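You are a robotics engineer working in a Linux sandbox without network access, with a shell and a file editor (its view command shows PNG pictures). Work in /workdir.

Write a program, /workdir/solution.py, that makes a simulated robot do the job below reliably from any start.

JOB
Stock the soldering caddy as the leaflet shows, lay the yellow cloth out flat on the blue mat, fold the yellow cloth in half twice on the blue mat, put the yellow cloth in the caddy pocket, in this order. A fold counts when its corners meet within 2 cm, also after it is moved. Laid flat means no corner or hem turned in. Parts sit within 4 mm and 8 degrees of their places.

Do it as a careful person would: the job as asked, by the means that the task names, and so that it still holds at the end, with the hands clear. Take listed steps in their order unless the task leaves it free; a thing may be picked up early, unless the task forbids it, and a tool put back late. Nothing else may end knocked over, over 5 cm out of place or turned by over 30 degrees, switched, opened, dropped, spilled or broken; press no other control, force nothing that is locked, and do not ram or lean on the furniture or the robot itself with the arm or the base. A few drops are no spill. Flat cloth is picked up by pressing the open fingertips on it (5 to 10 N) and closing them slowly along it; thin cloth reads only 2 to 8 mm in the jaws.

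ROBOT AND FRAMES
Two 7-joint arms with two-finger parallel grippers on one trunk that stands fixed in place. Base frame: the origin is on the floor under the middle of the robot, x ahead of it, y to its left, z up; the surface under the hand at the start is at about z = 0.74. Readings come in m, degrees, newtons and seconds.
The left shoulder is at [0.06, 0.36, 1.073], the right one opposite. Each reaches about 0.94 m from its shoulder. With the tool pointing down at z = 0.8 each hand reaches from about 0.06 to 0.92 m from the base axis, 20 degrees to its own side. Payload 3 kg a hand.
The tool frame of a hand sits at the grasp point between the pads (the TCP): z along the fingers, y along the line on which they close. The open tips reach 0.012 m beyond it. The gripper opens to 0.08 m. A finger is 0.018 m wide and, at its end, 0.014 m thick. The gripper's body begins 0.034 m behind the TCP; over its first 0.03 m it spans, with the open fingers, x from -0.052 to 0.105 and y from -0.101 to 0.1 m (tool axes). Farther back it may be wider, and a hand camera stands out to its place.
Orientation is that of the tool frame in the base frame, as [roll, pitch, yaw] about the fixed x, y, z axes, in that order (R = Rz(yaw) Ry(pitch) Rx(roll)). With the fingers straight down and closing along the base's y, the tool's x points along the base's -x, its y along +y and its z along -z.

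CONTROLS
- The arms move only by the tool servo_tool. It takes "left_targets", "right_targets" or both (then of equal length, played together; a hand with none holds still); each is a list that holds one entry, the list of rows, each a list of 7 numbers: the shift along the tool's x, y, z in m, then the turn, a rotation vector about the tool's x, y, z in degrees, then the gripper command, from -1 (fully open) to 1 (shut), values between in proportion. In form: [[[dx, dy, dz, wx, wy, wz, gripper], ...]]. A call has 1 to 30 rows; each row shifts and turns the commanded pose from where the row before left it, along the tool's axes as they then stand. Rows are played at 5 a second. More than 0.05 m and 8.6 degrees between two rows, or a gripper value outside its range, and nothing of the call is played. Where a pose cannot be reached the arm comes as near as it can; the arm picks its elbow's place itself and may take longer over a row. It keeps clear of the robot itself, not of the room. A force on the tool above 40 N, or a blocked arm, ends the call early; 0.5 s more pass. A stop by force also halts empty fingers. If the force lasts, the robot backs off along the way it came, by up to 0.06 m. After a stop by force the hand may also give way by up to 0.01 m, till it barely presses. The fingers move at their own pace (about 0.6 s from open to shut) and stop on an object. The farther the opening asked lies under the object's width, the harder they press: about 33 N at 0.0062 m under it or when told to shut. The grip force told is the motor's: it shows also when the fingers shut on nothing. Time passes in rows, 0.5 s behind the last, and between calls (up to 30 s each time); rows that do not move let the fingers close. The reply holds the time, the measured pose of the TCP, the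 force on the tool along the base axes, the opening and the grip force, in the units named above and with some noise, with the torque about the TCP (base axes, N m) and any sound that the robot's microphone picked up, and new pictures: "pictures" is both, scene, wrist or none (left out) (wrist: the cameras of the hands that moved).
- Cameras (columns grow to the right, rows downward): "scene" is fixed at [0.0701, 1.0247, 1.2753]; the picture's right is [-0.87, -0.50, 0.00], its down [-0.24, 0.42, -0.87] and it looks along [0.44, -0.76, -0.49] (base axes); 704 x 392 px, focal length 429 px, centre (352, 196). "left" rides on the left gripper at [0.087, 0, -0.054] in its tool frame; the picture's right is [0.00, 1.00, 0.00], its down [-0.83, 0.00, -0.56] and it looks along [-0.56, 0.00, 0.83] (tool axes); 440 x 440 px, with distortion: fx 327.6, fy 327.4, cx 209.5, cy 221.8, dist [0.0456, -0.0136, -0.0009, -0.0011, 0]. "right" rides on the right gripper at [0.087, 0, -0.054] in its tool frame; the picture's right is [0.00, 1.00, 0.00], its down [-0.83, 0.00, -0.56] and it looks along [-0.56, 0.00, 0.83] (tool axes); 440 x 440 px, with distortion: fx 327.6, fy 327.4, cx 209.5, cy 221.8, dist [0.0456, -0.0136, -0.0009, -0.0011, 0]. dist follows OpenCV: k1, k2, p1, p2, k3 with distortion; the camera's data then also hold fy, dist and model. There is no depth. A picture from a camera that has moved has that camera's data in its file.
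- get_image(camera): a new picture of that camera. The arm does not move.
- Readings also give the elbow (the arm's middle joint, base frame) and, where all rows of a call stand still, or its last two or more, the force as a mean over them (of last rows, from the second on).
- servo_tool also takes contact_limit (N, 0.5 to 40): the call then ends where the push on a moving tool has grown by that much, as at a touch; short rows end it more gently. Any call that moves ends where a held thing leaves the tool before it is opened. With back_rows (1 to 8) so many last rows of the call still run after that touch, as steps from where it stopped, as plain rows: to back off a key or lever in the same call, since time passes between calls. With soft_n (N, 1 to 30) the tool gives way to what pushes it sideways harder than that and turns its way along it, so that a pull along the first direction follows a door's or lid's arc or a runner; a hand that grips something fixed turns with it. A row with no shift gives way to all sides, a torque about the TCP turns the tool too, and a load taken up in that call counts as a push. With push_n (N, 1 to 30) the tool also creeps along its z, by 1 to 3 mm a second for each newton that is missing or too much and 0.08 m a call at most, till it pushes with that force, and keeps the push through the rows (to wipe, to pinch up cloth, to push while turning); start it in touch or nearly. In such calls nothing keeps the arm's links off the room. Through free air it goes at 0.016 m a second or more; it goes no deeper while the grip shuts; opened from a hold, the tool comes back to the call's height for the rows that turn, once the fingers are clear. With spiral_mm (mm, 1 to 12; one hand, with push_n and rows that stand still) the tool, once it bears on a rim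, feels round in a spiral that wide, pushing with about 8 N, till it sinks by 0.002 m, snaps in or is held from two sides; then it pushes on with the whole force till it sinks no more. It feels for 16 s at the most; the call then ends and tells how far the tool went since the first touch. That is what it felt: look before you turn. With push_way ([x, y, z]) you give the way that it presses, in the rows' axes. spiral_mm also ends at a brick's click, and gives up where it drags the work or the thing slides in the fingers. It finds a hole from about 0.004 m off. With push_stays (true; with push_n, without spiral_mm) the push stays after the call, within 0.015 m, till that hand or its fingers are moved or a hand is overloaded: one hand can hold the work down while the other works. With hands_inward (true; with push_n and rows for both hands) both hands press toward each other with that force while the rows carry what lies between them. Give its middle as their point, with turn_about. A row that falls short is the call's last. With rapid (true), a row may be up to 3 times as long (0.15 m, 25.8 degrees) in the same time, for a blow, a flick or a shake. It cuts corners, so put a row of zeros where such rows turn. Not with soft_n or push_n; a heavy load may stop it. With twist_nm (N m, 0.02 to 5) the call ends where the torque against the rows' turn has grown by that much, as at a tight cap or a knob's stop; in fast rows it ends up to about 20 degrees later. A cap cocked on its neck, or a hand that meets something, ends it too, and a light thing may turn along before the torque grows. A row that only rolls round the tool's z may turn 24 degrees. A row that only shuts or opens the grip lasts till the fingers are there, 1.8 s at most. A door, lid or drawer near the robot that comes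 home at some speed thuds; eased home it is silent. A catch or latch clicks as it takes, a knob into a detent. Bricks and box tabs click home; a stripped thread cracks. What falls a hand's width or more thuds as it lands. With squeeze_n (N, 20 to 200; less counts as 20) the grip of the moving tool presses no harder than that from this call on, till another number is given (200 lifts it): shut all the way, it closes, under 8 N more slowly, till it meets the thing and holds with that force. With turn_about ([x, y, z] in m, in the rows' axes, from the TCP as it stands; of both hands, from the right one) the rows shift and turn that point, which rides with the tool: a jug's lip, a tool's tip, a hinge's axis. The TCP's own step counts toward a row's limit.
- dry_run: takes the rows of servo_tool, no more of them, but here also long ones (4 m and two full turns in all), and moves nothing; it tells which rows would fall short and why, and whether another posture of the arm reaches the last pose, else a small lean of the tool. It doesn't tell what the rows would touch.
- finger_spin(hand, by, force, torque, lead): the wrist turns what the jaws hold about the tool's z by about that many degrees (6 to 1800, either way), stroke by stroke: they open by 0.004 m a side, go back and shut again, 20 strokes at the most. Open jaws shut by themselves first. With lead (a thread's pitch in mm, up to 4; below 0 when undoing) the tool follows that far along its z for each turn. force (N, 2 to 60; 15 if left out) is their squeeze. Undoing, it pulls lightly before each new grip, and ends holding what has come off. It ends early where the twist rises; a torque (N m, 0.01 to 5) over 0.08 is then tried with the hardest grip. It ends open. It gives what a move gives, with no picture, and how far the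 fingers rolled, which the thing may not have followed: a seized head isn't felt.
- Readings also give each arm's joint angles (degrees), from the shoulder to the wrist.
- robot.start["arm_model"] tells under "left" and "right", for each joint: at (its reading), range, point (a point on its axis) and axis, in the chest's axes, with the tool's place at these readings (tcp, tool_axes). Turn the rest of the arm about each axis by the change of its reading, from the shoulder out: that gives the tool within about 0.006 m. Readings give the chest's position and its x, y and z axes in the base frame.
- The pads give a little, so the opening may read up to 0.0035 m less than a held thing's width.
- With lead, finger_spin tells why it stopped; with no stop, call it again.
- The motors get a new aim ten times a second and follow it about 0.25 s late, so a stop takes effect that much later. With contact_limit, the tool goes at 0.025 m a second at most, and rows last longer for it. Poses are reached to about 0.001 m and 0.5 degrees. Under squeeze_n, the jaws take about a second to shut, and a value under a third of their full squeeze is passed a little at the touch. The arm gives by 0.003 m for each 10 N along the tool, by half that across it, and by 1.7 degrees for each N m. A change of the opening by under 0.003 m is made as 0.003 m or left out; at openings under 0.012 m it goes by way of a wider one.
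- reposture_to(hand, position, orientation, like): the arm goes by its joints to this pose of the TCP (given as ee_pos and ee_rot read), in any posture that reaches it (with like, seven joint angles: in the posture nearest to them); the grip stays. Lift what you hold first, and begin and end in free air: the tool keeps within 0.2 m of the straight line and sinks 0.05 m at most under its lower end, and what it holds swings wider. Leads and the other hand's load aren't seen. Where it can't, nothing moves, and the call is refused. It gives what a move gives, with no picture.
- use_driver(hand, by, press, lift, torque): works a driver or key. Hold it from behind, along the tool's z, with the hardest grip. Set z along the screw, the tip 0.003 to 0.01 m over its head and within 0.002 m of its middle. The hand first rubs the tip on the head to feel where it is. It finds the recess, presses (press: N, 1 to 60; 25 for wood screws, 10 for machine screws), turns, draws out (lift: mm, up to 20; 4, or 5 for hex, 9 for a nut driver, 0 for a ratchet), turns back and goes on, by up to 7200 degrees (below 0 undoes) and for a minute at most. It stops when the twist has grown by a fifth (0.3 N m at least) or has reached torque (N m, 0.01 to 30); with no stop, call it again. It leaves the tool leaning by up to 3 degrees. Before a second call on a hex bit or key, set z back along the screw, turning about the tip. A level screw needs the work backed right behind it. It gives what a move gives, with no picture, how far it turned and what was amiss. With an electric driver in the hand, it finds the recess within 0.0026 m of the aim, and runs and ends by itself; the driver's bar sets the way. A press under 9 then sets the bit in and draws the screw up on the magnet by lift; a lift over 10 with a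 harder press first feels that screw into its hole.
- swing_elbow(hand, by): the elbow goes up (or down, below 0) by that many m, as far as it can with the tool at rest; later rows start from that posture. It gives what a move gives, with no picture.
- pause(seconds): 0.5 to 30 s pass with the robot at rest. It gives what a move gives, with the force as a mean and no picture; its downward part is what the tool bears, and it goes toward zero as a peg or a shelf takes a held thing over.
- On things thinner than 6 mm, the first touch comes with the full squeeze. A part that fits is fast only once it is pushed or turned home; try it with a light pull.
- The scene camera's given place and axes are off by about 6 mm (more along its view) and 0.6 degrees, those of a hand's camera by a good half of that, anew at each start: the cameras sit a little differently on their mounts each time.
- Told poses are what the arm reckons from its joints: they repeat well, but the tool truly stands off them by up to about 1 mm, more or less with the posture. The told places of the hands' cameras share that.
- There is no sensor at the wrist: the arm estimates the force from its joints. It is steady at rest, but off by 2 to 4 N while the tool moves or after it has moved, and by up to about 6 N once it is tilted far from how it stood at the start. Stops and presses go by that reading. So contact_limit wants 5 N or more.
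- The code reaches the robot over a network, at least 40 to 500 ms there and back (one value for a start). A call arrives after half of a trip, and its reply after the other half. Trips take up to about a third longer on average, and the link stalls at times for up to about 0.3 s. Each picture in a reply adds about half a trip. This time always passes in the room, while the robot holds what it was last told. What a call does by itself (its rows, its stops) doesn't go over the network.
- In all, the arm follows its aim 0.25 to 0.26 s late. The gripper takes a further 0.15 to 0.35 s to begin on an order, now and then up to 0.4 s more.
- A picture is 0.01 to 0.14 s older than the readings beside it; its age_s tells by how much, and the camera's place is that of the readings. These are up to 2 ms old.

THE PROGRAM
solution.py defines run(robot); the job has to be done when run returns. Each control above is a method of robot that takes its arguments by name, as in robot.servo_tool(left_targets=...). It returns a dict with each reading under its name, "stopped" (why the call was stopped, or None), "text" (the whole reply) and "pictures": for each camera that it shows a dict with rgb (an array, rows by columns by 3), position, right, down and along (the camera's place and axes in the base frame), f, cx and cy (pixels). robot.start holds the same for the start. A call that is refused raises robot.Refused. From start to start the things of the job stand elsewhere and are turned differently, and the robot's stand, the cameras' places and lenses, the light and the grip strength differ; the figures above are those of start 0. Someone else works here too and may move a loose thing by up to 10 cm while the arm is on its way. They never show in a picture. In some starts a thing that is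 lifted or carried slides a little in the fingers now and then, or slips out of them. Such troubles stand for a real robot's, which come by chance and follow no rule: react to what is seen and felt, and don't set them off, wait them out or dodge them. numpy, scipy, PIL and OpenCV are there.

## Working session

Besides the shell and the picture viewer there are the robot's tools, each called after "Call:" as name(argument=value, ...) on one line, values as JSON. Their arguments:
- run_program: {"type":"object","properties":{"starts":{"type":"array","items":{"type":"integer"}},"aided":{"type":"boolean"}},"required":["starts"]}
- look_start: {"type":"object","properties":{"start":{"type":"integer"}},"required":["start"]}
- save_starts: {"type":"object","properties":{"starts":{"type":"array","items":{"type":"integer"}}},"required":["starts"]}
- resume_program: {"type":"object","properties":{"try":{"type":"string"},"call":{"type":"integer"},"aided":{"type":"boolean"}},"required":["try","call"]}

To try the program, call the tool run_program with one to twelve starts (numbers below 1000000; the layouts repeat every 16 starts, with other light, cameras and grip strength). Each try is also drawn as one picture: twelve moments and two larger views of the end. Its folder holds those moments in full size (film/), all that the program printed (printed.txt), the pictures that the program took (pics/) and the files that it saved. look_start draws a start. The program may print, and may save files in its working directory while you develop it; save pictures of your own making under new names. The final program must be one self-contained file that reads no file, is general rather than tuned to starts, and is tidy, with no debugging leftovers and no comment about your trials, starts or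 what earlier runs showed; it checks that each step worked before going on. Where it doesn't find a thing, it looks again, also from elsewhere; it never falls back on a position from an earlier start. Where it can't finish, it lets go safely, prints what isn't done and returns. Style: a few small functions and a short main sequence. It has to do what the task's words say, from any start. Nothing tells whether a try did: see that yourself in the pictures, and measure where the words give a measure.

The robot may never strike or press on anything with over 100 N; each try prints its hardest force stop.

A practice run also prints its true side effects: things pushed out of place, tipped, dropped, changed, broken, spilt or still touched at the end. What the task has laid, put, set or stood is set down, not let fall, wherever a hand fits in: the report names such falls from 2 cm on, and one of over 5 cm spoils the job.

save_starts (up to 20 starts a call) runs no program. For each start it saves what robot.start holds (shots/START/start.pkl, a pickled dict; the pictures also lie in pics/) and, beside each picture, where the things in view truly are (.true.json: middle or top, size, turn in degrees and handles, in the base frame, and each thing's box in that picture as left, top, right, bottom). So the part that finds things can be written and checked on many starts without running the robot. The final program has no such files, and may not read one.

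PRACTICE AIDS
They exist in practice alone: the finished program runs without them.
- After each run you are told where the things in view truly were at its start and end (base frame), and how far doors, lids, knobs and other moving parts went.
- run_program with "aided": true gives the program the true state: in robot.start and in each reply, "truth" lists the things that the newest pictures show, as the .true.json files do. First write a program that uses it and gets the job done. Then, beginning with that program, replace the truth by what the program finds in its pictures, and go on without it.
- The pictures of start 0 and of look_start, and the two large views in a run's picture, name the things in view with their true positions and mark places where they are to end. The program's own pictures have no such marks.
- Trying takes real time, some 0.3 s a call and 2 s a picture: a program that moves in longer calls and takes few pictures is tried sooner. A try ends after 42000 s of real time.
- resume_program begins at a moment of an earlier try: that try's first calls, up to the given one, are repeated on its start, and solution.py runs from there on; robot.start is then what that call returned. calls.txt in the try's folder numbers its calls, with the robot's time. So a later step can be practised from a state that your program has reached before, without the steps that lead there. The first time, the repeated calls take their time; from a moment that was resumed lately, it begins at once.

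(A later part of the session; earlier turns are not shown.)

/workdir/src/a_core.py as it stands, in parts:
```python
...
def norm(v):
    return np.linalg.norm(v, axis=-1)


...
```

```bash
cd /workdir && cat src/d_stock.py
```

```text
# ---------------------------------------------------------------- stocking: looking

MOUNT = np.array([0.004, 0.004, 0.004, 0.007, 0.007, 0.007])
RIGHT_REST = np.array([0.42, -0.66, 1.1]), tool(0)


def look_around(rig, caddy, yaws):
    """Pictures of the board and the mat round it from several sides."""
    rig.lift(["left"], CRUISE)
    middle, views = placed(np.array([0, 0.16, 0]), caddy)[:2], []
    for yaw in sorted(yaws, reverse=bool(split("left", *rig.pose("left"))[5] > -50)):
        rig.go({"left": [(*camera_at(above(middle - toward(yaw) * 0.15, 0.4), yaw, 13), 0.08)]})
        rig.unwind("left")
        views.append(rig.view("left"))
    return views


def set_right_camera(rig, parts, caddy):
    """Sets the right camera's mount right by the caddy's holes."""
    rig.travel("left", above(caddy[0][:2] + [0, 0.3], 0.28), tool(-60))
    views = []
    for offset, height, yaw in (((-0.02, -0.2), 0.36, 80), ((0, -0.12), 0.18, 100), ((-0.12, -0.1), 0.28, 30)):
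        rig.travel("right", *in_reach("right", above(caddy[0][:2] + offset, height), tool(yaw)))
        views.append(rig.view("right"))
    rig.mount["right"] = fit_caddy(views, parts, caddy, np.zeros(6), np.r_[0.0005, 0.0005, 0.0002, 0, 0, 0.002, MOUNT], (14, 8, 4, 2, 2))[1]
    log("right mount", rig.mount["right"], np.concatenate(fit_caddy.last[1]).std())  #DEV
    rig.travel("right", *RIGHT_REST)


def meet_bench(rig):
    """Finds the caddy, uses its holes to set the cameras' mounts right, and finds the parts."""
    parts = leaflet_parts()
    rig.lift(HANDS, 0.3)
    rig.travel("right", *RIGHT_REST)
    for place in ((0.4, 0.25, 1.17), (0.4, 0.05, 1.17), (0.4, 0.5, 1.17), (0.48, 0.25, 1.12), (0.3, 0.25, 1.2)):
        rig.go({"left": [(*camera_at(np.array(place), 0, 18), 0.08)]})
        views = [rig.view("left")]
        caddy = find_caddy(views[0], parts)
        if caddy:
            break
    else:
        raise Unfinished("the caddy was not found")
    for yaw in SIDES[0]:
        rig.go({"left": [(above(caddy[0], 0.17), tool(yaw))]})
        views.append(rig.view("left"))
    views += look_around(rig, caddy, SIDES[0])
    caddy, rig.mount["left"] = fit_caddy(views[1:], parts, caddy, np.zeros(6), np.r_[0.01, 0.01, 0.0002, 0, 0, 0.05, MOUNT], (14, 8, 4, 2, 2))
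    log("caddy", caddy[0], heading(caddy[1][:, 0]), rig.mount["left"])  #DEV
    views[0].aim(rig.mount["left"])
    bench = Bench(caddy, parts, views[-3:])
    survey(bench, [bench.note(view) for view in views][-3:])
    set_right_camera(rig, parts, caddy)
    return bench


def shows(view, part, others):
    """The share of the part's upper body that has its colour in a picture; nan if it can't be seen there."""
    spots = np.array([(x, y, part.shoulder - z) for x in (-0.004, 0.004) for y in (-0.004, 0.004) for z in (0.002, 0.008)])
    return np.mean(sample(likeness(view, part, others), view.pixels(placed(spots, part.pose)), np.nan))


def survey(bench, views):
    """Checks the seated parts and finds the others."""
    for part in bench.parts:
        if part.seated:  #DEV
            q, sup = refine(views, [likeness(v, part, bench.parts) for v in views], part, part.pose, ANY_WAY, (6, 4, 3, 2))  #DEV
            log("  seated", part.name, np.array([shows(view, part, bench.parts) for view in views]).round(1), "%.2f" % sup, ((q[0] - part.pose[0]) * 1000).round(1), "%.1f" % angle_between(q[1], part.pose[1]))  #DEV
        part.seated = part.seated and sum(shows(view, part, bench.parts) < 0.4 for view in views) < 2
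        part.pose, part.views = part.pose if part.seated else None, views
    loose = [part for part in bench.parts if not part.seated]
    for part in loose:
        locate(views, part, bench.parts, bench.caddy)
    for part in (part for part in loose if part.pose):
        likes = [likeness(view, part, bench.parts) for view in views]
        find_top(views if part.is_box else [], likes, part)
        part.pose, support = settle(views, likes, part, part.pose)
        part.seated = norm(part.pose[0] - bench.seat(part, 0)[0]) < 0.005 and part.tilt() < 8
        tell(part, "survey %.2f" % support)  #DEV


def look_again(rig, bench, part):
    """Takes a close look at a part; tells whether it and its neighbours are still about where they were."""
    views, before = [bench.note(rig.view("left")), *part.views], part.pose
    likes = [likeness(view, part, bench.parts) for view in views]
    part.pose, support = refine(views[:1], likes, part, before, ON_THE_LEVEL, (10, 5, 3, 2))
    if part.views and norm(part.pose[0] - before[0]) < 0.004:
        part.pose = settle(views, likes, part, part.pose)[0]
    gone = [other for other in bench.parts if other.pose and not other.seated and norm(other.pose[0] - other.missed_at) > 0.005
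            and shows(views[0], other, bench.parts) < 0.2]
    for other in gone:
        other.missed_at = other.pose[0]
    tell(part, "again %.2f moved %s gone %s" % (support, np.round((part.pose[0] - before[0]) * 1000, 1), [o.name for o in gone]))  #DEV
    find_top(views[:1], likes, part)
    return not gone and (support > 0.2 or np.isnan(shows(views[0], part, bench.parts)))


# ---------------------------------------------------------------- stocking: planning

SIDES = (70, -50, -170), (40, -30, -120), (10, -80, -160)
SLACK, TIGHT = 0.012, 0.005
CRUISE = 0.195


def ease(terrain, pose, opening):
    """How comfortably the left hand comes down to a pose; below 0 it can't."""
    (p, R), high = pose, (above(pose[0], CRUISE), pose[1])
    reach = min(reach_left("left", *pose), reach_left("left", *high)) if R[2, 2] < -0.47 else -1
    folded = norm((p - 0.21 * R[:, 2] - SHOULDER["left"])[:2]) < 0.4
    room = terrain.room_for_hand(pose, opening) if reach > -0.052 * folded else 0
    if room < 0.0005 or not terrain.bench.under_shelf(high):
        return -9
    wrist = min(150 - abs(split("left", p, R)[5] - easy_yaw("left", p - 0.21 * R[:, 2])), 2 * (wrist_bend("left", *high) - 20))
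    return -9 if wrist < 0 else 1 + 150 * min(room, 0.007) + 8 * min(reach, 0.03) + min(wrist, 50) / 200 - np.arccos(min(-R[2, 2], 1)) / 1.6


def grips_on(part, pose):
    """The tool poses that hold a part, each with the width held and a worth; a short one that lies may be held by its ends."""
    p, R = pose
    if not part.is_box and R[2, 2] < 0.999:
        R = R @ turn(UP, heading(R[2]))
    depths = {min(depth, part.shoulder) for depth in (0.001, 0.009, 0.018, 0.03)}
    pitches = {side * pitch for side in (1, -1) for pitch in (0, 15, 30, 35, 40, 45, 60, 75, 90, 105, 120)}
    for spin, pitch, depth in itertools.product(range(0, 360, 90 if part.is_box else 15), pitches, depths):
        q, S = compose((p, R), (UP * (part.shoulder - depth), tool(spin, pitch)))
        width = part.size[0 if spin % 180 else 1]
        if S[2, 2] < -0.47 and abs(S[2, 1]) < 0.3:
            lowest = p[2] - part.depth(R) + 0.004 + tip_depth(S, width + SLACK)
            for rise in (0, 0.0045)[:1 + (q[2] < lowest)]:
                yield (np.r_[q[:2], max(q[2], lowest + rise)], S), width, 0.3 * (depth > 0.005) - 5 * depth - abs(S[2, 1]) - 100 * rise
    for side, pitch in itertools.product((90, -90), (0, 20, -20)):
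        if abs(R[2, 2]) < 0.3 and part.size[2] < 0.066:
            S = tool(heading(R[:, 2]) + side, pitch)
            yield (p + UP * max(0.004 + tip_depth(S, part.size[2] + SLACK) - part.depth(R), 0), S), part.size[2], -1


def picks(bench, part, others):
    """The grips that the hand can get to between other solids, the best first: worth, tool pose, width held and opening."""
    found, terrain = [], Terrain(bench, others + [0.88 * solid + 0.12 * part.pose[0] for solid in part.at()])
    for pose, width, worth in grips_on(part, part.pose):
        for slack, loss in ((SLACK, 0), (TIGHT, 0.6)):
            comfort = ease(terrain, pose, width + slack)
            if comfort > 0:
                found.append((worth + comfort - loss, pose, width, width + slack))
                break
    return sorted(found, key=lambda pick: -pick[0])


def boxed_in(bench, part):
    """Whether a part would be much harder to get at once those before it are seated."""
    earlier = bench.parts[:bench.parts.index(part)]
    seated = [solid for other in earlier for solid in other.at(bench.seat(other, 90))]
    now, then = (max([0] + [pick[0] for pick in picks(bench, part, others)])
                 for others in (bench.solids([part]), bench.solids(earlier + [part]) + seated))
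    return then < min(1.6, now - 0.3)


def free_spots(bench, terrain, to_stay=False):
    """Two places on the mat beside the board with room round them; what is to stay there keeps off the handiest one."""
    spots = placed(np.mgrid[-0.1:0.13:0.02, 0.275:0.43:0.02, -0.018:-0.017].reshape(3, -1).T, bench.caddy)
    radii = norm(spots[:, :2] - SHOULDER["left"][:2])
    worths = np.minimum(terrain.room(spots), 0.07 if to_stay else 0.11) - 0.2 * abs(radii - (0.62 if to_stay else 0.44))
    best = spots[np.argmax(worths)]
    return [best, spots[np.argmax(worths - (norm(spots - best) < 0.07))]]


def can_be_raised(terrain, part, pose, uprights):
    """Whether a part that lies in this pose could be stood up in one go."""
    grips = ((hand, compose(inverse(pose), hand), width) for hand, width, _ in grips_on(part, pose))
    return any(grip[1][2, 2] < -0.47 and ease(terrain, hand, width + SLACK) > 1
               and any(ease(terrain, compose(goal, grip), width + TIGHT) > 1 for goal in uprights) for hand, grip, width in grips)


def goals_for(bench, terrain, part, seat):
    """Where to take a part next, as lists of poses, the best list first: into its hole, upright on the mat, or lying there."""
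    if seat and part.tilt() < 6:
        yield [bench.seat(part, yaw) for yaw in ((90, 270) if part.is_box else range(0, 360, 15))]
    turns = [turn(UP, yaw) for yaw in range(0, 360, 30)]
    for to_stay in [True] * (not seat) + [False]:
        uprights = [(above(spot, part.size[2] / 2), R) for spot in free_spots(bench, terrain, to_stay) for R in turns]
        yield uprights
    lying = at_rest(part, part.pose)[1] if 45 < part.tilt() < 135 else turn([1, 0, 0], 90)
    poses = [(above(p, part.depth(lying)), R @ lying) for p, R in uprights]
    yield [(p, R) for p, R in poses if (norm(p - part.pose[0]) > 0.04 or angle_between(R, lying) > 45) and can_be_raised(terrain, part, (p, R), uprights)]


def path_between(start, end):
    """Straight up, across at a safe height, and straight down."""
    return [(above(start[0], max(CRUISE, start[0][2] - MAT)), start[1]), (above(end[0], CRUISE), end[1]), end]


def plan_shift(rig, bench, part, seat):
    """The best grip (in the part's axes), the width held, the opening and the part's goal; None if there is no way."""
    choices, terrain = picks(bench, part, bench.solids([part])), Terrain(bench, bench.solids([part]))
    for goals in goals_for(bench, terrain, part, seat):
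        plans = []
        for worth, pose, width, opening in choices:
            grip = compose(inverse(part.pose), pose)
            for goal in goals * (len(plans) < 200):
                end = compose(goal, grip)
                comfort = ease(terrain, end, width + TIGHT) - angle_between(pose[1], end[1]) / 900
                plans += [(worth + comfort, pose, end, (grip, width, opening, goal))] * bool(comfort > 0)
        plans.sort(key=lambda plan: -plan[0])
        for worth, pose, end, plan in [plans[i] for i in (0, 1, 3, 7, 15, 30, 60, 120) if i < len(plans)]:
            ways = {"left": path_between(rig.pose("left"), pose) + path_between(pose, end)}
            high = [row[:2] for row in rig.tracks(ways, 0.24)["left"][3:] if row[0][2] > MAT + CRUISE - 0.001]
            if all(terrain.room_for_hand(row, 0.08) > 0.004 and bench.under_shelf(row) for row in high) and rig.can_reach(ways):
                log("  plan", part.name, "%.2f" % worth, len(choices), len(plans), "pick", split("left", *pose).round(3), "%.4f" % terrain.room_for_hand(pose, plan[2]), "put", split("left", *end).round(3), "%.4f" % terrain.room_for_hand(end, plan[1] + TIGHT), "w", np.array(plan[1:3]))  #DEV
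                return plan


# ---------------------------------------------------------------- stocking: moving a part

def come_above(rig, pose, opening):
    ways = path_between(rig.pose("left"), pose)[:2]
    arrived = rig.go({"left": [ways[0], (*ways[1], opening)]})
    rig.unwind("left")
    return arrived


def feel_down(rig, pose, last, opening):
    """Goes down to a pose, the last stretch by touch; tells how far above it the hand ended."""
    stopped = rig.move({"left": [(*raised(pose, last), opening)]}, 0.12)
    for attempt in range(3):
        if not (stopped or rig.is_at("left", *pose, 0.0035)):
            stopped = rig.move({"left": [(*pose, opening)]}, 0.05, contact_limit=7)
    return rig.pose("left")[0][2] - pose[0][2]


def release(rig, opening):
    """Opens the fingers a little and goes straight up."""
    pose = rig.pose("left")
    rig.play({"left": [(*pose, opening)] * 3})
    rig.move({"left": [raised(pose, 0.008), raised(pose, 0.03), (above(pose[0], CRUISE), None)]}, 0.15)


def holds(rig, width):
    return -0.005 < rig.width("left") - width < 0.002


def take(rig, part, grip, width, opening):
    """Grips the part; tells whether the hand holds it."""
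    pose, top = compose(part.pose, grip), np.vstack(part.at())[:, 2].max()
    rig.go({"left": [(above(pose[0], CRUISE - 0.02), pose[1], opening)]})
    if feel_down(rig, pose, top + 0.025 - pose[0][2], opening) < 0.003:
        rig.play({"left": [(*pose, 0)]}, squeeze_n=20)
        say(rig, "  gripped %.4f" % width, ["left"])  #DEV
        if holds(rig, width):
            part.views = []
            return True
    release(rig, opening)


def in_hand(rig, bench, part, grip):
    """Looks at the held part, which may have slid; gives the picture and the grip as it now is."""
    view, hand = bench.note(rig.view("left")), rig.pose("left")
    part.pose = before = compose(hand, inverse(grip))
    freedom = np.array([0.002, 0.001, 0.006, 0.005, 0.06, 0.01])
    pose, support = refine([view], [likeness(view, part, bench.parts)], part, before, freedom, (16, 10, 5, 3, 2), hand[1])
    slid = placed(-UP * part.size[2] / 2, pose) - placed(-UP * part.size[2] / 2, before)
    log("  in hand %.2f" % support, "foot", (slid * 1000).round(1), "turn", (np.degrees(Rotation.from_matrix(pose[1] @ before[1].T).as_rotvec()) @ hand[1]).round(1), "w", rig.width("left"))  #DEV
    if support > 0.25 and (norm(slid) > 0.0045 or angle_between(pose[1], before[1]) > 3.5):
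        part.pose = pose
    tell(part, "held")  #DEV
    return view, compose(inverse(part.pose), hand)


def hover(rig, bench, part, grip, goal):
    """Brings the held part just over its goal and looks at it there; gives the picture and the grip."""
    end = compose(goal, grip)
    if come_above(rig, end, 0):
        rig.go({"left": [raised(end, 0.05)]}, 0.15)
    return in_hand(rig, bench, part, grip)


def insert(rig, bench, part, grip, width, goal):
    """Puts the held part into its hole, and failing that back on the mat; tells whether it is seated."""
    for attempt in range(3):
        view, grip = hover(rig, bench, part, grip, goal)
        if not holds(rig, width):
            return False
        seen = fit_caddy([view], bench.parts, bench.caddy, rig.mount["left"], np.r_[0.001, 0.001, np.zeros(10)], (4, 2, 2))[0]
        log("  hole", ((seen[0] - bench.caddy[0]) * 1000).round(1))  #DEV
        end = compose((goal[0] + seen[0] - bench.caddy[0] - 0.002 * UP, goal[1]), grip)
        short = feel_down(rig, end, CADDY_TOP - HOLE_FLOOR + 0.008, 0)
        say(rig, "  down %.4f" % short, ["left"])  #DEV
        if 0.005 < short < 0.035:
            rig.play({"left": [(*rig.pose("left"), 0)] * 5}, push_n=8, spiral_mm=4, push_way=(-end[1][2]).tolist())
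            short = rig.pose("left")[0][2] - end[0][2]
            say(rig, "  spiral %.4f" % short, ["left"])  #DEV
        if short < 0.015 and holds(rig, width):
            release(rig, width + TIGHT)
            part.pose, part.seated = goal, True
            return True
    spot = free_spots(bench, Terrain(bench, bench.solids([part])))[0]
    set_down(rig, bench, part, grip, width, (above(spot, part.size[2] / 2), goal[1]))
    return False


def set_down(rig, bench, part, grip, width, goal):
    """Sets the held part down on the mat; tells whether that went as planned."""
    end = compose(goal, hover(rig, bench, part, grip, goal)[1])
    if not holds(rig, width):
        return False
    short = feel_down(rig, raised(end, -0.003), 0.028, 0)
    say(rig, "  down %.4f" % short, ["left"])  #DEV
    release(rig, width + SLACK)
    part.pose = goal
    return short < 0.009


def viewpoint(bench, part):
    """A pose from which the left camera has a close look at a part."""
    poses = [in_reach("left", above(part.pose[0][:2] - toward(-30) * back, CRUISE), tool(-30)) for back in (0.03, 0.07, 0.11, 0.2)]
    return next(filter(bench.under_shelf, poses), poses[-1])


def shift(rig, bench, part, seat):
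    """Takes a part one step on toward its hole, or out of the way; tells whether all went as planned, None if there is no way."""
    if part.tilt() > 6 and part.views:
        come_above(rig, viewpoint(bench, part), 0.08)
        if not look_again(rig, bench, part):
            return False
    plan = plan_shift(rig, bench, part, seat)
    if not plan:
        return None
    (grip, width, opening, goal), before = plan, part.pose
    if not (come_above(rig, compose(before, grip), 0.08) and look_again(rig, bench, part)):
        return False
    if norm(part.pose[0] - before[0]) > 0.004 or angle_between(part.pose[1], before[1]) > 8:
        return True
    put = insert if norm(goal[0] - bench.seat(part, 0)[0]) < 0.001 else set_down
    return bool(take(rig, part, grip, width, opening) and put(rig, bench, part, grip, width, goal))


def advance(rig, bench, aside):
    """Takes the next part of the leaflet a step on, after moving aside what is in its way or would be boxed in."""
    loose = [part for part in bench.parts if not part.seated]
    if not (loose and loose[0].pose):
        return False
    others = [part for part in loose[1:] if part.pose and part not in aside]
    early = [part for part in others if part.tilt() > 45 and boxed_in(bench, part)]
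    for part in early + loose[:1] + sorted(others, key=lambda other: norm(other.pose[0] - loose[0].pose[0])):
        say(rig, "== %s" % part.name, [])  #DEV
        done = shift(rig, bench, part, part is loose[0])
        if done is not None:
            aside += [part] * (not part.views)
            return done


def stock(rig, bench):
    """Seats the parts in the leaflet's order, looking them all over whenever something is amiss and at the end."""
    sides, aside = itertools.cycle(SIDES), []
    for step in range(32):
        if not advance(rig, bench, aside):
            survey(bench, [bench.note(view) for view in look_around(rig, bench.caddy, next(sides))])
            if all(part.seated for part in bench.parts):
                return
    raise Unfinished("not in the caddy: " + ", ".join(part.name for part in bench.parts if not part.seated))
```

```bash
cd /workdir && cat t_unc.py && python3 t_unc.py 044 | cut -c1-200 | head -70; cat t_track2.py; cat lc.sh; ls runs | tail -20
```

```text
# uncurl table: near corners before/after
import sys,re,glob,numpy as np
def state(l):
    c=np.array(eval(l[6:l.index(' open')])); q=c[:,:2]-c[:,:2].mean(0)
    o=[int(np.argmax(q@d)) for d in ((-1,.8),(.8,1),(1,-.8),(-.8,-1))]; c=c[o]
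    L=[np.linalg.norm(c[i,:2]-c[j,:2])*1000 for i,j in ((0,1),(3,2),(0,3),(1,2))]
    return ((c[:,2]-.74)*1000).round().astype(int),np.round(L).astype(int),l.split('open ')[1].split()[0]
for f in sorted(glob.glob('runs/%s_start*/log.txt'%sys.argv[1])):
    L=open(f).read().split('\n')
    for k,l in enumerate(L):
        if l.startswith('lip grip'):
            b=[x for x in L[:k] if x.startswith('close')][-1]; a=[x for x in L[k:] if x.startswith('close')][:1]
            if not a: continue
            b,a=state(b),state(a[0]); w=[float(x)*1000 for x in re.findall(r' w ([0-9.]+)',l)]
            print(f[14:17],'L z%2d len%d w%4.1f -> z%2d len%d'%(b[0][0],b[1][0],w[0],a[0][0],a[1][0]),'| R z%2d len%d w%4.1f -> z%2d len%d'%(b[0][3],b[1][1],w[1],a[0][3],a[1][1]),'| near',b[1][2],a[1][2],'far z',b[0][1:3],'open',b[2],a[2])
720 L z 1 len280 w 0.0 -> z 1 len280 | R z15 len288 w 2.0 -> z 2 len296 | near 276 277 far z [1 1] open 0.97 0.99
720 L z12 len281 w 2.0 -> z 9 len285 | R z13 len295 w 2.0 -> z 5 len297 | near 289 294 far z [13  1] open 0.99 1.0
721 L z23 len272 w 2.0 -> z 9 len286 | R z 5 len277 w 0.0 -> z 5 len277 | near 277 284 far z [ 2 16] open 0.94 0.95
721 L z11 len291 w 2.0 -> z 2 len294 | R z 1 len272 w 2.3 -> z 1 len273 | near 285 291 far z [1 2] open 0.96 0.98
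721 L z18 len289 w 2.0 -> z 9 len295 | R z 2 len287 w 2.3 -> z 5 len282 | near 285 291 far z [ 1 18] open 0.98 1.0
721 L z 1 len290 w 0.0 -> z 1 len290 | R z19 len285 w 1.6 -> z14 len283 | near 276 288 far z [8 1] open 0.98 0.98
722 L z12 len289 w 1.6 -> z 9 len291 | R z 4 len289 w 2.4 -> z 4 len281 | near 276 275 far z [1 1] open 0.97 0.97
722 L z12 len289 w 1.6 -> z 8 len290 | R z 3 len289 w 0.0 -> z 3 len289 | near 291 291 far z [ 1 11] open 1.0 1.0
722 L z 1 len295 w 2.0 -> z 5 len290 | R z 1 len287 w 2.4 -> z 1 len278 | near 269 270 far z [1 1] open 0.99 0.98
722 L z14 len284 w 1.6 -> z 5 len292 | R z12 len278 w 1.6 -> z 7 len281 | near 293 296 far z [10 15] open 0.98 0.99
722 L z 8 len287 w 1.2 -> z 8 len287 | R z 9 len279 w10.4 -> z10 len285 | near 281 279 far z [4 9] open 0.93 0.94
722 L z14 len286 w 5.6 -> z10 len293 | R z 6 len294 w 4.8 -> z 4 len287 | near 291 291 far z [6 7] open 0.99 0.99
722 L z 1 len290 w 2.0 -> z 1 len279 | R z 5 len283 w 2.4 -> z 7 len282 | near 277 282 far z [1 6] open 0.96 0.96
724 L z13 len289 w 1.6 -> z 2 len294 | R z 1 len283 w 0.0 -> z 2 len284 | near 287 286 far z [5 5] open 0.99 0.99
724 L z 7 len291 w 2.0 -> z 1 len285 | R z 6 len280 w 1.2 -> z26 len266 | near 287 281 far z [1 1] open 0.99 0.98
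724 L z 1 len271 w 1.2 -> z 1 len272 | R z 1 len266 w 2.0 -> z 2 len276 | near 263 269 far z [7 1] open 0.97 0.98
724 L z16 len277 w 1.6 -> z 3 len284 | R z15 len281 w 1.6 -> z 7 len289 | near 287 295 far z [18 12] open 1.0 1.0
726 L z 1 len282 w 1.4 -> z 2 len288 | R z13 len281 w 1.8 -> z 7 len290 | near 283 284 far z [5 1] open 0.99 1.0
726 L z 8 len282 w 2.3 -> z 3 len278 | R z18 len281 w 1.6 -> z10 len293 | near 269 283 far z [3 1] open 0.97 0.98
728 L z 1 len285 w 1.5 -> z 1 len288 | R z11 len276 w 1.8 -> z 3 len282 | near 286 285 far z [6 1] open 0.99 1.0
728 L z 4 len285 w 2.4 -> z 5 len288 | R z11 len288 w 1.8 -> z 1 len292 | near 284 283 far z [6 1] open 0.98 0.99
728 L z10 len287 w 1.8 -> z 1 len289 | R z20 len278 w 1.8 -> z12 len294 | near 290 295 far z [2 3] open 0.99 1.0
729 L z 8 len284 w 1.8 -> z 7 len290 | R z12 len267 w 1.8 -> z 6 len272 | near 289 294 far z [1 1] open 0.93 0.95
729 L z13 len291 w 2.1 -> z 1 len278 | R z21 len283 w 1.8 -> z14 len291 | near 277 286 far z [1 1] open 0.98 0.96
729 L z 2 len285 w 1.6 -> z 1 len277 | R z 1 len280 w 0.0 -> z 1 len279 | near 278 278 far z [13  1] open 0.98 0.98
731 L z10 len289 w 2.5 -> z 3 len280 | R z15 len281 w 1.7 -> z 5 len291 | near 289 291 far z [ 8 12] open 0.97 0.98
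732 L z11 len294 w 1.8 -> z 4 len298 | R z13 len291 w 1.8 -> z 6 len294 | near 292 293 far z [1 5] open 1.0 1.0
733 L z 6 len296 w 1.8 -> z 4 len296 | R z 6 len292 w 1.8 -> z 1 len293 | near 291 293 far z [4 3] open 1.0 1.0
733 L z14 len286 w 1.8 -> z10 len288 | R z14 len280 w 1.8 -> z11 len283 | near 290 293 far z [ 8 25] open 0.97 0.99
734 L z13 len285 w 1.8 -> z 7 len292 | R z12 len292 w 1.8 -> z 1 len297 | near 292 293 far z [1 1] open 0.98 1.0
735 L z 1 len294 w 2.2 -> z 1 len278 | R z27 len283 w 1.8 -> z19 len285 | near 272 284 far z [4 8] open 0.97 0.97
# layers through fold 2 and the pocket, relative to the inner layers. t_track2.py RUN starts
import sys,re,numpy as np
def P(l): return np.c_[np.array(eval(re.search(r' xy (\[\[.*?\]\])',l)[1])),eval(re.search(r' z (\[.*?\])',l)[1])].astype(float)
for s in sys.argv[2:]:
    L=open('runs/%s_start%s/log.txt'%(sys.argv[1],s)).read().split('\n'); flat=None; on=False
    for l in L:
        if l.startswith('close'):
            c=np.array(eval(l[6:l.index(' open')]))
            if float(l.split('open ')[1].split()[0])>.85: flat=(c-[0,0,.74])*1000; on=False
        if l.startswith('ONCE'):
            q=flat-flat.mean(0); o=[int(np.argmax(q[:,:2]@d)) for d in ((-1,.8),(.8,1),(1,-.8),(-.8,-1))]; on=True; print(s,flat[o,2].round().astype(int))
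        elif on and l.startswith(('hanging','draped','pull gaps','comb','regrip gaps','TWICE','POCKET','stack gaps','down','carried')):
            c=P(l)[o]; h=0
            if not l.startswith(('POCKET','down','carried','comb')): h=np.radians(float([k for k in L if k.startswith('  place')][-1].split('] ')[1].split()[0]))
            A=np.array([[np.cos(h),-np.sin(h)],[np.sin(h),np.cos(h)]]); q=np.c_[(c[:,:2]-c[1:3,:2].mean(0))@A,c[:,2]-(c[1:3,2].mean() if l.startswith(('hang','carr','pull')) else 0)].round().astype(int)
            print('   %-8s'%l.split()[0],*[k+str(q[:,i].tolist()).replace(', ',',').ljust(18) for i,k in enumerate('uvz')])
#!/bin/bash
# lc.sh RUN START.. : compact cloth log
R=$1; shift
for s in "$@"; do echo "== $s"; python3 - runs/${R}_start$s/log.txt <<'P'
import sys,re,numpy as np
out=''
T=open(sys.argv[1]).read()
for l in T[max(T.find('END stock'),0):].split('\n'):
    l=l.rstrip()
    if l.startswith(('state','close')):
        c=np.array(eval(l[6:l.index(' open')])); o=l.split('open ')[1].split()[0]
        if l.startswith('state'): out+='\n%s'%o
        elif float(o)>.6: out+=' >%s'%o
        if float(o)>.85: out+=' z%s s%d'%(''.join('%d,'%round((z-.74)*1000) for z in c[:,2])[:-1],1000*min(np.linalg.norm(c[i]-c[i-1]) for i in range(4)))
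    elif l.startswith('  flat?'):
        a=re.findall(r'-?[0-9.]+(?:e-?\d+)?',l[7:]); a=list(map(float,a))
        if a[0]>.84: out+=' [a%.2f %d,%d m%d d%d]'%(a[0],a[1]*1000,a[2]*1000,max(a[3:7])*1000,a[7]*1000)
    elif l.startswith('  plan'): out+=' P%.1f'%float(l.split()[1])
    elif l.startswith('  sweep'): out+=' SW'+l.split()[1][0]+('top' if 'True' in l else '')
    elif l.startswith('  LOOP'): a=l.split(); out+=' b%s%s'%(a[1][3:].ljust(2,'0'),'h' if float(a[3]) else '')
    elif l.startswith('  KEPT'): out+='' if out.endswith('kept') else ' kept'
    elif l.startswith('pinched'): out+=' w'+'/'.join('%.1f'%(float(x)*1000) for x in re.findall(r' w ([0-9.]+)',l))
    elif l.startswith('tightened'): a=l.split(); out+=' T%s-%s'%(a[1][2:],a[3][2:])
    elif 'laid flipped' in l: out+=' F' if 'True' in l else ' N'
    elif 'PINCH FAILED' in l: out+=' FAILED'
    elif l.startswith('  STOP'): out+=' !left' if 'left the tool' in l else '' if 'changed by as much' in l else ' !force'
    elif l.startswith('  ENDED'): out+=' ended'
    elif l.startswith('  REGRIP'): out+=' regrip'
    elif l.startswith('  fetch'): out+=' FETCH'
    elif l.startswith('  hem lacks'): out+=' lacks%d'%(1000*float(l.split()[2]))
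    elif l.startswith('  SHORT'): out+=' short'
    elif l.startswith('  wipe'): out+='~' if float(l.split()[-1])>0 else '~x'
    elif 'ridge margins' in l: out+=' rm%d'%(1000*min(eval(l[l.index('['):])))
    elif l.startswith('AIM'): out+='\n   '+l.replace('.0,',',').replace('.0]',']').replace(', ',',')[:70]
    elif l.startswith(('ONCE','TWICE','POCKET','stack gaps')): out+=' '+re.sub(r' xy .*\]\] ',' ',l).replace(', ',',').split(' top')[0]
    elif 'folded?' in l: out+=l.replace('.0,',',').replace('.0]',']').replace(', ',',')[1:]
print(out[1:])
P
done
043_start703
043_start705
043_start707
043_start710
043_start715
044_start720
044_start721
044_start722
044_start724
044_start726
044_start728
044_start729
044_start731
044_start732
044_start733
044_start734
044_start735
045_start734
046_start734
047_start734
```

```bash
cd /workdir && cat runs/047*/log.txt | cut -c1-260 | tail -40; python3 t_track2.py 044 720 721 722 724 726 728 729 731 732 733 734 735 | cut -c1-170 | head -150
```

```text
resumed 734 734 /workdir/runs/047_start734 463.3
START gaps [3, 7, 296, 297, 298, 299] xy [[507, -118], [337, -363], [335, -363], [506, -120]] z [2, 3, 5, 9] top 9 open 0.51
  place [0.31, -0.2] 30.0 x
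close [[0.687, -0.103, 0.741], [0.745, -0.389, 0.741], [0.455, -0.451, 0.741], [0.401, -0.163, 0.747]] open 1.0
close [[0.507, -0.118, 0.742], [0.337, -0.363, 0.743], [0.335, -0.363, 0.745], [0.506, -0.12, 0.749]] open 0.51 top 0.749 
ONCE gaps [3, 7, 296, 297, 298, 299] xy [[507, -118], [337, -363], [335, -363], [506, -120]] z [2, 3, 5, 9] top 9 open 0.51
  strip margins [0.189, 0.049, 0.025, 0.081, 0.049]
  hem lacks 0.0
ruck t 489.4 real 151 | l [0.4249, -0.2438, 0.7564] F [-0.6, 2.1, 3.7] w 0.0137 | r [0.5259, -0.3109, 0.7568] F [0.3, 0.5, 7.0] w 0.0139
regrip gaps [3, 9, 272, 273, 276, 277] xy [[499, -125], [341, -352], [344, -353], [500, -130]] z [1, 3, 4, 8] top 27 open 0.47
slid back t 492.2 real 204 | l [0.4181, -0.2387, 0.7567] F [0.4, 1.8, -0.5] w 0.0066 | r [0.5259, -0.3109, 0.7568] F [-0.1, 0.6, 7.3] w 0.0139
regrip gaps [3, 8, 265, 266, 269, 269] xy [[494, -128], [342, -350], [344, -351], [495, -133]] z [2, 4, 6, 8] top 21 open 0.47
pinched HemRidge 2 stretch [0.21 0.07] t 494.4 real 250 | l [0.4183, -0.2386, 0.7578] F [2.0, 2.5, -0.3] w 0.0034 | r [0.5257, -0.3111, 0.7568] F [-1.2, -0.9, 4.5] w 0.0021
  STOP 500.5 stopped in row 3 (left hand): the force on the tool changed by as much as was asked; the commanded pose now lies on the row's line, as far along as th
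tightened 0.130 to 0.127 t 500.5 real 374 | l [0.7167, -0.1407, 0.9003] F [0.7, -1.5, -0.4] w 0.0033 | r [0.7839, -0.2554, 0.8992] F [0.2, 3.2, -1.8] w 0.0019
hanging gaps [7, 12, 31, 32, 32, 35] xy [[728, -129], [704, -150], [709, -154], [735, -136]] z [12, 11, 14, 19] top 162 open 0.08
comb gaps [8, 9, 11, 12, 14, 17] xy [[688, -154], [689, -163], [685, -170], [685, -162]] z [5, 3, 1, 13] top 85 open 0.21
draped gaps [7, 10, 12, 12, 14, 16] xy [[643, -180], [644, -190], [640, -195], [638, -188]] z [6, 3, 1, 13] top 30 open 0.24
close [[0.643, -0.18, 0.746], [0.644, -0.19, 0.743], [0.64, -0.195, 0.741], [0.638, -0.187, 0.752]] open 0.27 top 0.766 
TWICE gaps [7, 10, 10, 11, 14, 16] xy [[643, -180], [644, -190], [640, -195], [638, -187]] z [6, 3, 1, 12] top 26 open 0.27
  folded? [5.2, 4.4, 4.2, -0.2] missing [7.0, 2.0, 6.0, 6.0] 1.023
  stack margins [0.287, 0.115, 0.043, 0.049, 0.036]
  STOP 534.0 stopped in row 13 (right hand): the held thing left the tool; the commanded pose is now the measured one
pinched Pinch 4 stretch [0.29 0.11] t 535.4 real 545 | l [0.5396, -0.2566, 0.7585] F [-3.7, -0.5, 3.4] w 0.0043 | r [0.6048, -0.3538, 0.7581] F [0.1, -1.0, -3.4] w 0.0051
stack gaps [8, 9, 14, 15, 15, 16] xy [[646, -182], [646, -190], [640, -195], [634, -189]] z [7, 3, 1, 12] top 31 open 0.24
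carried gaps [3, 23, 24, 25, 42, 43] xy [[630, 86], [608, 79], [606, 79], [643, 90]] z [54, 54, 56, 74] top 217 open 0.06
  pocket room [0.015200000256299973, 0.014999999664723873]
down gaps [8, 8, 13, 13, 16, 17] xy [[563, 90], [560, 87], [553, 90], [548, 94]] z [23, 16, 15, 26] top 53 open 0.23
  unwind left [-28.3, -17.3, 30.2, 142.8, 11.2, 52.7, -65.9] [2.7, -14.6, -0.1, 142.8, -0.2, 51.7, -57.2]
  unwind right [24.2, 43.3, 30.8, 64.6, -16.7, 105.2, 9.4] [42.4, 39.7, 1.3, 65.1, -0.6, 103.5, 0.1]
close [[0.563, 0.09, 0.762], [0.56, 0.087, 0.756], [0.553, 0.09, 0.755], [0.548, 0.094, 0.767]] open 0.26 top 0.775 
POCKET gaps [7, 8, 12, 14, 16, 18] xy [[563, 90], [560, 87], [553, 90], [548, 94]] z [22, 16, 15, 27] top 35 open 0.26
  inside 0.1039
  folded? [10.5, 12.9, 7.3, 14.9] missing [6.0, 4.0, 5.0, 11.0] 1.095
False
END t 557.3 real 778 | l [0.5002, 0.3402, 1.0201] F [-0.9, 2.1, 0.1] w 0.0796 | r [0.5241, 0.0768, 1.0216] F [0.5, 0.2, -2.8] w 0.08
720 [ 9 13  1  5]
   hanging  u[32,8,-8,-24]      v[-5,-1,1,-12]      z[14,4,-4,8]       
   draped   u[-6,1,-1,-13]      v[-7,-2,2,-9]       z[17,2,1,1]        
   TWICE    u[-6,1,-1,-13]      v[-7,-2,2,-9]       z[18,2,1,1]        
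   stack    u[-1,1,-1,-13]      v[-6,-2,2,-9]       z[18,1,1,1]        
   carried  u[26,10,-10,-16]    v[-22,-4,4,-8]      z[6,4,-4,4]        
   down     u[-1,0,0,-11]       v[-14,-4,4,-5]      z[29,16,15,15]     
   POCKET   u[-1,0,0,-11]       v[-14,-4,4,-6]      z[29,16,15,15]     
721 [ 9  1 19  5]
   hanging  u[18,3,-3,-25]      v[-10,-7,7,5]       z[6,2,-2,8]        
   draped   u[5,4,-4,-34]       v[-3,-2,2,-4]       z[17,9,8,10]       
   TWICE    u[5,4,-4,-34]       v[-3,-2,2,-3]       z[15,7,8,11]       
   stack    u[2,3,-3,-34]       v[-3,-1,1,-3]       z[14,4,7,11]       
   carried  u[10,0,0,-12]       v[-29,-5,5,5]       z[12,2,-2,4]       
   down     u[-3,1,-1,-9]       v[-22,-4,4,8]       z[28,23,30,16]     
   POCKET   u[-2,2,-2,-8]       v[-21,-4,4,9]       z[29,22,30,15]     
721 [ 1  7  1 14]
   hanging  u[35,5,-5,-44]      v[4,9,-9,-15]       z[8,-3,3,15]       
   draped   u[3,6,-6,-14]       v[17,20,-20,-14]    z[5,4,1,1]         
   TWICE    u[4,6,-6,-12]       v[16,20,-20,-14]    z[4,4,1,1]         
722 [ 5 10 15  7]
722 [1 1 8 7]
724 [ 1  1  1 26]
724 [ 3 18 12  7]
   hanging  u[34,0,0,-9]        v[-8,-7,7,0]        z[-2,6,-6,4]       
   draped   u[5,0,0,-14]        v[-18,-6,6,-4]      z[16,3,7,1]        
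   TWICE    u[5,0,0,-14]        v[-17,-6,6,-4]      z[16,3,8,1]        
   stack    u[6,-1,1,-18]       v[-16,-6,6,0]       z[18,3,8,1]        
   carried  u[30,-2,2,-11]      v[-16,-10,10,3]     z[-1,7,-7,-2]      
   down     u[12,-6,6,0]        v[-14,-12,12,5]     z[29,19,25,15]     
   POCKET   u[12,-6,6,0]        v[-14,-12,12,5]     z[29,19,25,15]     
726 [ 3  3  1 10]
   hanging  u[31,13,-13,-17]    v[-15,2,-2,-15]     z[4,2,-2,8]        
   draped   u[4,1,-1,-6]        v[-16,-5,5,-21]     z[15,11,1,1]       
   TWICE    u[4,1,-1,-6]        v[-15,-5,5,-21]     z[15,11,1,1]       
   stack    u[-3,2,-2,-10]      v[-7,-7,7,-18]      z[16,12,1,1]       
   carried  u[16,12,-12,-12]    v[-5,-2,2,-8]       z[13,1,-1,-1]      
   down     u[-12,-2,2,-10]     v[-3,-6,6,2]        z[29,25,15,15]     
   POCKET   u[-11,-2,2,-11]     v[-3,-6,6,2]        z[29,25,15,15]     
728 [ 1  3  3 12]
   hanging  u[21,10,-10,-20]    v[9,-1,1,-2]        z[2,4,-4,4]        
   draped   u[7,0,0,-8]         v[13,6,-6,-1]       z[15,9,2,1]        
   TWICE    u[5,-2,2,-6]        v[12,6,-6,0]        z[14,9,1,1]        
729 [ 1  1  1 14]
729 [ 1 13  1  1]
   hanging  u[25,16,-16,-4]     v[12,2,-2,-13]      z[0,-4,4,12]       
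   draped   u[0,3,-3,-21]       v[12,8,-8,-16]      z[18,4,1,3]        
   TWICE    u[1,3,-3,-21]       v[13,8,-8,-16]      z[17,4,1,3]        
731 [ 3  8 13  5]
   hanging  u[11,0,0,-19]       v[-15,3,-3,-18]     z[4,-2,2,-2]       
   draped   u[6,5,-5,-4]        v[-15,6,-6,-3]      z[18,8,12,1]       
   TWICE    u[6,5,-5,-5]        v[-14,6,-6,-1]      z[18,8,12,1]       
   stack    u[1,5,-5,-7]        v[-14,6,-6,-1]      z[16,6,11,1]       
   carried  u[14,0,0,-14]       v[-14,0,0,-12]      z[12,-2,2,-6]      
   down     u[-12,4,-4,-7]      v[-13,-1,1,1]       z[26,25,27,15]     
   POCKET   u[-11,4,-4,-6]      v[-14,-1,1,0]       z[27,25,27,15]     
732 [4 1 5 6]
   hanging  u[15,14,-14,-21]    v[-11,-1,1,-19]     z[4,-2,2,6]        
   draped   u[3,4,-4,-10]       v[-10,-3,3,-18]     z[9,3,2,1]         
   TWICE    u[3,5,-5,-10]       v[-9,-3,3,-18]      z[8,3,2,1]         
   stack    u[-1,5,-5,-13]      v[-6,-3,3,-17]      z[8,3,2,1]         
   carried  u[10,14,-14,-20]    v[-16,-4,4,-6]      z[26,0,0,3]        
   down     u[-16,2,-2,-8]      v[-18,-4,4,-4]      z[22,20,17,15]     
   POCKET   u[-10,2,-2,-8]      v[-20,-4,4,-4]      z[22,21,17,15]     
733 [4 4 3 1]
   hanging  u[23,13,-13,-14]    v[-9,7,-7,-7]       z[9,-1,1,8]        
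   draped   u[-4,2,-2,-15]      v[-11,3,-3,-6]      z[12,5,4,1]        
   TWICE    u[-4,2,-2,-15]      v[-11,3,-3,-6]      z[12,5,4,1]        
   stack    u[-7,3,-3,-19]      v[-7,2,-2,-3]       z[12,4,3,1]        
   carried  u[24,14,-14,-26]    v[1,3,-3,-2]        z[17,-1,1,10]      
   down     u[-13,2,-2,-22]     v[0,2,-2,4]         z[25,18,17,15]     
   POCKET   u[-13,2,-2,-22]     v[0,2,-2,4]         z[24,18,17,15]     
733 [10  9 26 11]
   hanging  u[12,0,0,-33]       v[-5,4,-4,-5]       z[4,-2,2,6]        
   draped   u[11,10,-10,-1]     v[-7,6,-6,9]        z[29,18,17,1]      
   TWICE    u[10,11,-11,0]      v[-7,5,-5,8]        z[29,18,17,1]      
   stack    u[4,11,-11,-3]      v[-4,5,-5,8]        z[30,17,16,1]      
   carried  u[13,-1,1,-38]      v[2,6,-6,6]         z[10,-6,6,0]       
   down     u[-4,6,-6,-6]       v[0,6,-6,14]        z[41,28,28,15]     
   POCKET   u[-4,6,-6,-6]       v[0,6,-6,14]        z[41,28,28,15]     
734 [7 1 1 1]
   hanging  u[26,16,-16,-6]     v[-17,2,-2,-15]     z[4,-2,2,4]        
   draped   u[3,3,-3,-11]       v[-15,1,-1,-9]      z[10,6,4,1]        
   TWICE    u[2,3,-3,-11]       v[-14,1,-1,-9]      z[9,6,4,1]         
   stack    u[-4,3,-3,-15]      v[-10,1,-1,-9]      z[10,4,3,1]        
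   carried  u[17,15,-15,-16]    v[-10,2,-2,-18]     z[10,0,0,-5]       
   down     u[-6,0,0,-1]        v[-12,3,-3,-14]     z[25,20,18,15]     
   POCKET   u[-6,0,0,-2]        v[-12,3,-3,-14]     z[25,20,18,15]     
735 [ 1  5  8 19]
   hanging  u[20,1,-1,-36]      v[-10,0,0,-9]       z[8,0,0,14]        
   draped   u[0,2,-2,-30]       v[-12,-3,3,-24]     z[6,1,1,8]         
   TWICE    u[1,2,-2,-29]       v[-11,-3,3,-25]     z[6,1,1,8]         
   stack    u[0,2,-2,-29]       v[-9,-3,3,-25]      z[4,1,1,10]        
   carried  u[10,0,0,-20]       v[-9,-2,2,-16]      z[12,2,-2,12]      
   down     u[-2,0,0,-8]        v[-12,-4,4,-10]     z[23,21,21,16]     
   POCKET   u[-2,0,0,-8]        v[-12,-4,4,-10]     z[23,20,21,16]     
```

```bash
cd /workdir; grep -h "survey" runs/044_start*/log.txt runs/039_start*/log.txt | python3 -c "
import sys,re,numpy as np
R=[]
for l in sys.stdin:
    m=re.search(r'survey ([0-9.]+).*err (\[.*?\])',l)
    if m: R.append((float(m[1]),np.linalg.norm(eval(m[2])),l.strip()[:90]))
R.sort()
print(len(R))
for r in R[:45]: print('%.2f %5.1f %s'%r)
print([ '%.2f %.0f'%r[:2] for r in R if r[1]>8])
"; ls runs/044_start735; grep -n "cleaner" runs/044_start735/log.txt | head -20 | cut -c1-220
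```

```text
600
0.28 419.7 cleaner bottle survey 0.28 at [0.416, 0.264, 0.77] tilt 90 err [-21.4, -419.0, 10.0] true 
0.28 525.4 cleaner bottle survey 0.28 at [0.425, 0.158, 0.76] tilt 90 err [-12.2, -525.3, -0.0] true 
0.29 419.7 cleaner bottle survey 0.29 at [0.416, 0.264, 0.77] tilt 90 err [-21.2, -419.0, 10.0] true 
0.29 420.0 cleaner bottle survey 0.29 at [0.416, 0.264, 0.77] tilt 90 err [-20.7, -419.4, 10.0] true 
0.29 423.7 cleaner bottle survey 0.29 at [0.466, 0.26, 0.76] tilt 90 err [29.5, -422.7, -0.0] true ti
0.30 423.4 cleaner bottle survey 0.30 at [0.468, 0.261, 0.76] tilt 90 err [30.7, -422.3, -0.0] true t
0.30 423.6 cleaner bottle survey 0.30 at [0.466, 0.26, 0.76] tilt 90 err [29.5, -422.6, -0.0] true ti
0.30 525.4 cleaner bottle survey 0.30 at [0.425, 0.158, 0.76] tilt 90 err [-12.2, -525.3, -0.0] true 
0.31   1.9 paste jar survey 0.31 at [0.614, 0.622, 0.762] tilt 0 err [-0.5, 1.8, 0.0] true tilt 0
0.31   2.3 braid box survey 0.31 at [0.356, 0.621, 0.766] tilt 0 err [2.0, 1.1, 0.0] true tilt 0
0.31 415.9 cleaner bottle survey 0.31 at [0.67, 0.339, 0.752] tilt 90 err [232.8, -344.5, -7.6] true 
0.31 423.5 cleaner bottle survey 0.31 at [0.467, 0.261, 0.76] tilt 90 err [30.3, -422.4, -0.0] true t
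0.31 513.4 cleaner bottle survey 0.31 at [0.678, 0.217, 0.754] tilt 91 err [227.4, -460.2, -6.2] true
0.32   1.9 paste jar survey 0.32 at [0.613, 0.622, 0.762] tilt 0 err [-0.7, 1.8, 0.0] true tilt 0
0.32   2.0 paste jar survey 0.32 at [0.614, 0.622, 0.762] tilt 0 err [-0.4, 2.0, 0.0] true tilt 0
0.32  24.0 cleaner bottle survey 0.32 at [0.441, 0.704, 0.749] tilt 98 err [4.1, 20.9, -11.1] true ti
0.32 415.5 cleaner bottle survey 0.32 at [0.67, 0.339, 0.752] tilt 90 err [232.6, -344.2, -7.9] true 
0.32 423.4 cleaner bottle survey 0.32 at [0.468, 0.261, 0.76] tilt 90 err [30.9, -422.3, -0.0] true t
0.33   2.0 paste jar survey 0.33 at [0.614, 0.622, 0.762] tilt 0 err [-0.3, 2.0, 0.0] true tilt 0
0.33   8.8 paste jar survey 0.33 at [0.616, 0.627, 0.757] tilt 90 err [2.1, 6.9, -5.0] true tilt 0
0.33 520.4 cleaner bottle survey 0.33 at [0.677, 0.221, 0.755] tilt 90 err [240.3, -461.6, -5.2] true
0.34   1.9 paste jar survey 0.34 at [0.614, 0.622, 0.762] tilt 0 err [-0.2, 1.9, 0.0] true tilt 0
0.34   2.2 braid box survey 0.34 at [0.356, 0.621, 0.766] tilt 0 err [1.8, 1.2, 0.0] true tilt 0
0.34   2.2 paste jar survey 0.34 at [0.614, 0.622, 0.762] tilt 0 err [-0.1, 2.2, 0.0] true tilt 0
0.34   8.8 paste jar survey 0.34 at [0.616, 0.627, 0.757] tilt 90 err [2.0, 7.0, -5.0] true tilt 0
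0.35   2.0 paste jar survey 0.35 at [0.614, 0.622, 0.762] tilt 0 err [-0.2, 2.0, 0.0] true tilt 0
0.35   2.1 paste jar survey 0.35 at [0.614, 0.622, 0.762] tilt 0 err [-0.5, 2.0, 0.0] true tilt 0
0.35   2.3 paste jar survey 0.35 at [0.614, 0.622, 0.762] tilt 0 err [-0.2, 2.3, 0.0] true tilt 0
0.35   2.4 paste jar survey 0.35 at [0.614, 0.622, 0.762] tilt 0 err [-0.2, 2.4, 0.0] true tilt 0
0.35   2.5 braid box survey 0.35 at [0.356, 0.621, 0.766] tilt 0 err [2.3, 1.1, 0.0] true tilt 0
0.35 520.6 cleaner bottle survey 0.35 at [0.678, 0.221, 0.754] tilt 90 err [240.6, -461.6, -5.9] true
0.35 522.0 cleaner bottle survey 0.35 at [0.678, 0.22, 0.754] tilt 90 err [240.7, -463.2, -5.7] true 
0.36   1.9 braid box survey 0.36 at [0.355, 0.621, 0.766] tilt 0 err [1.5, 1.2, 0.0] true tilt 0
0.36   2.1 paste jar survey 0.36 at [0.614, 0.622, 0.762] tilt 0 err [-0.2, 2.1, 0.0] true tilt 0
0.36   2.1 paste jar survey 0.36 at [0.614, 0.622, 0.762] tilt 0 err [-0.3, 2.1, 0.0] true tilt 0
0.36   2.1 braid box survey 0.36 at [0.356, 0.621, 0.766] tilt 0 err [1.9, 1.0, 0.0] true tilt 0
0.36 519.1 cleaner bottle survey 0.36 at [0.677, 0.223, 0.754] tilt 90 err [240.5, -460.0, -5.7] true
0.36 520.4 cleaner bottle survey 0.36 at [0.678, 0.222, 0.753] tilt 90 err [240.9, -461.2, -6.5] true
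0.36 522.2 cleaner bottle survey 0.36 at [0.678, 0.22, 0.754] tilt 90 err [240.8, -463.3, -6.2] true 
0.37   1.7 tinner pot survey 0.37 at [0.375, 0.492, 0.762] tilt 11 err [-1.0, 1.4, -0.0] true tilt 15
0.37   1.9 braid box survey 0.37 at [0.356, 0.621, 0.766] tilt 0 err [1.7, 0.9, 0.0] true tilt 0
0.38   1.8 tinner pot survey 0.38 at [0.375, 0.492, 0.762] tilt 11 err [-1.1, 1.4, -0.1] true tilt 15
0.39   1.8 braid box survey 0.39 at [0.356, 0.621, 0.766] tilt 0 err [1.6, 0.9, 0.0] true tilt 0
0.40   0.5 paste jar survey 0.40 at [0.454, 0.621, 0.762] tilt 0 err [0.1, 0.5, 0.0] true tilt 0
0.40   1.3 braid box survey 0.40 at [0.28, 0.377, 0.771] tilt 14 err [-0.4, 0.2, -1.2] true tilt 16
['0.28 420', '0.28 525', '0.29 420', '0.29 420', '0.29 424', '0.30 423', '0.30 424', '0.30 525', '0.31 416', '0.31 423', '0.31 513', '0.32 24', '0.32 415', '0.32 423', '0.33 9', '0.33 520', '0.34 9', '0.35 521', '0.35 522', '0.36 519', '0.36 520', '0.36 522', '0.42 173']
calls.txt
film.png
log.txt
printed.txt
solution.py
7:   cleaner bottle survey 0.56 at [0.528, 0.49, 0.76] tilt 90 err [0.4, -0.3, -0.0] true tilt 90
36:   cleaner bottle survey 0.56 at [0.528, 0.49, 0.76] tilt 90 err [0.4, -0.4, -0.0] true tilt 90
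67:== cleaner bottle t 188.1 real 596
68:   cleaner bottle again 0.50 moved [-0.  -0.1  0. ] gone [] at [0.528, 0.49, 0.76] tilt 90 err [0.4, -0.5, -0.0] true tilt 90
69:  plan cleaner bottle 4.25 240 210 pick [0.528, 0.509, 0.76, -29.971, -1.326, -87.466] 0.0656 put [0.415, 0.62, 0.806, 60.0, -0.014, -90.013] 0.1344 w [0.04, 0.052]
70:   cleaner bottle again 0.54 moved [0.2 0.3 0. ] gone [] at [0.529, 0.49, 0.76] tilt 90 err [0.5, -0.2, -0.0] true tilt 90
73:   cleaner bottle held at [0.416, 0.619, 0.836] tilt 0 err [0.5, -1.3, 0.1] true tilt 0
76:== cleaner bottle t 215.7 real 688
77:  plan cleaner bottle 5.33 471 210 pick [0.415, 0.62, 0.806, 0.0, -0.0, -105.0] 0.1396 put [0.514, 0.236, 0.82, 0.0, -0.0, -104.898] 0.0254 w [0.04, 0.052]
78:   cleaner bottle again 0.61 moved [0.5 1.1 0. ] gone [] at [0.415, 0.621, 0.786] tilt 0 err [0.5, 0.3, 0.0] true tilt 0
82:   cleaner bottle held at [0.435, 0.543, 0.916] tilt 0 err [-13.9, -135.1, 155.8] true tilt 90
84:   cleaner bottle survey 0.31 at [0.678, 0.217, 0.754] tilt 91 err [227.4, -460.2, -6.2] true tilt 90
92:== cleaner bottle t 239.7 real 772
94:   cleaner bottle again 0.29 moved [  0.5 -11.5   0.3] gone [] at [0.679, 0.205, 0.754] tilt 92 err [227.9, -471.7, -6.0] true tilt 90
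103:== cleaner bottle t 281.0 real 886
104:   cleaner bottle again 0.28 moved [ 0.4 -6.5  0. ] gone [] at [0.679, 0.199, 0.754] tilt 92 err [228.3, -478.2, -6.0] true tilt 90
114:== cleaner bottle t 311.6 real 964
115:   cleaner bottle again 0.29 moved [ 0.2 -9.4  0. ] gone [] at [0.68, 0.189, 0.754] tilt 92 err [228.5, -487.6, -6.0] true tilt 90
126:== cleaner bottle t 342.0 real 1035
127:   cleaner bottle again 0.29 moved [ 1.2 -8.9  0. ] gone [] at [0.681, 0.18, 0.754] tilt 92 err [243.7, -502.6, -6.0] true tilt 90
```

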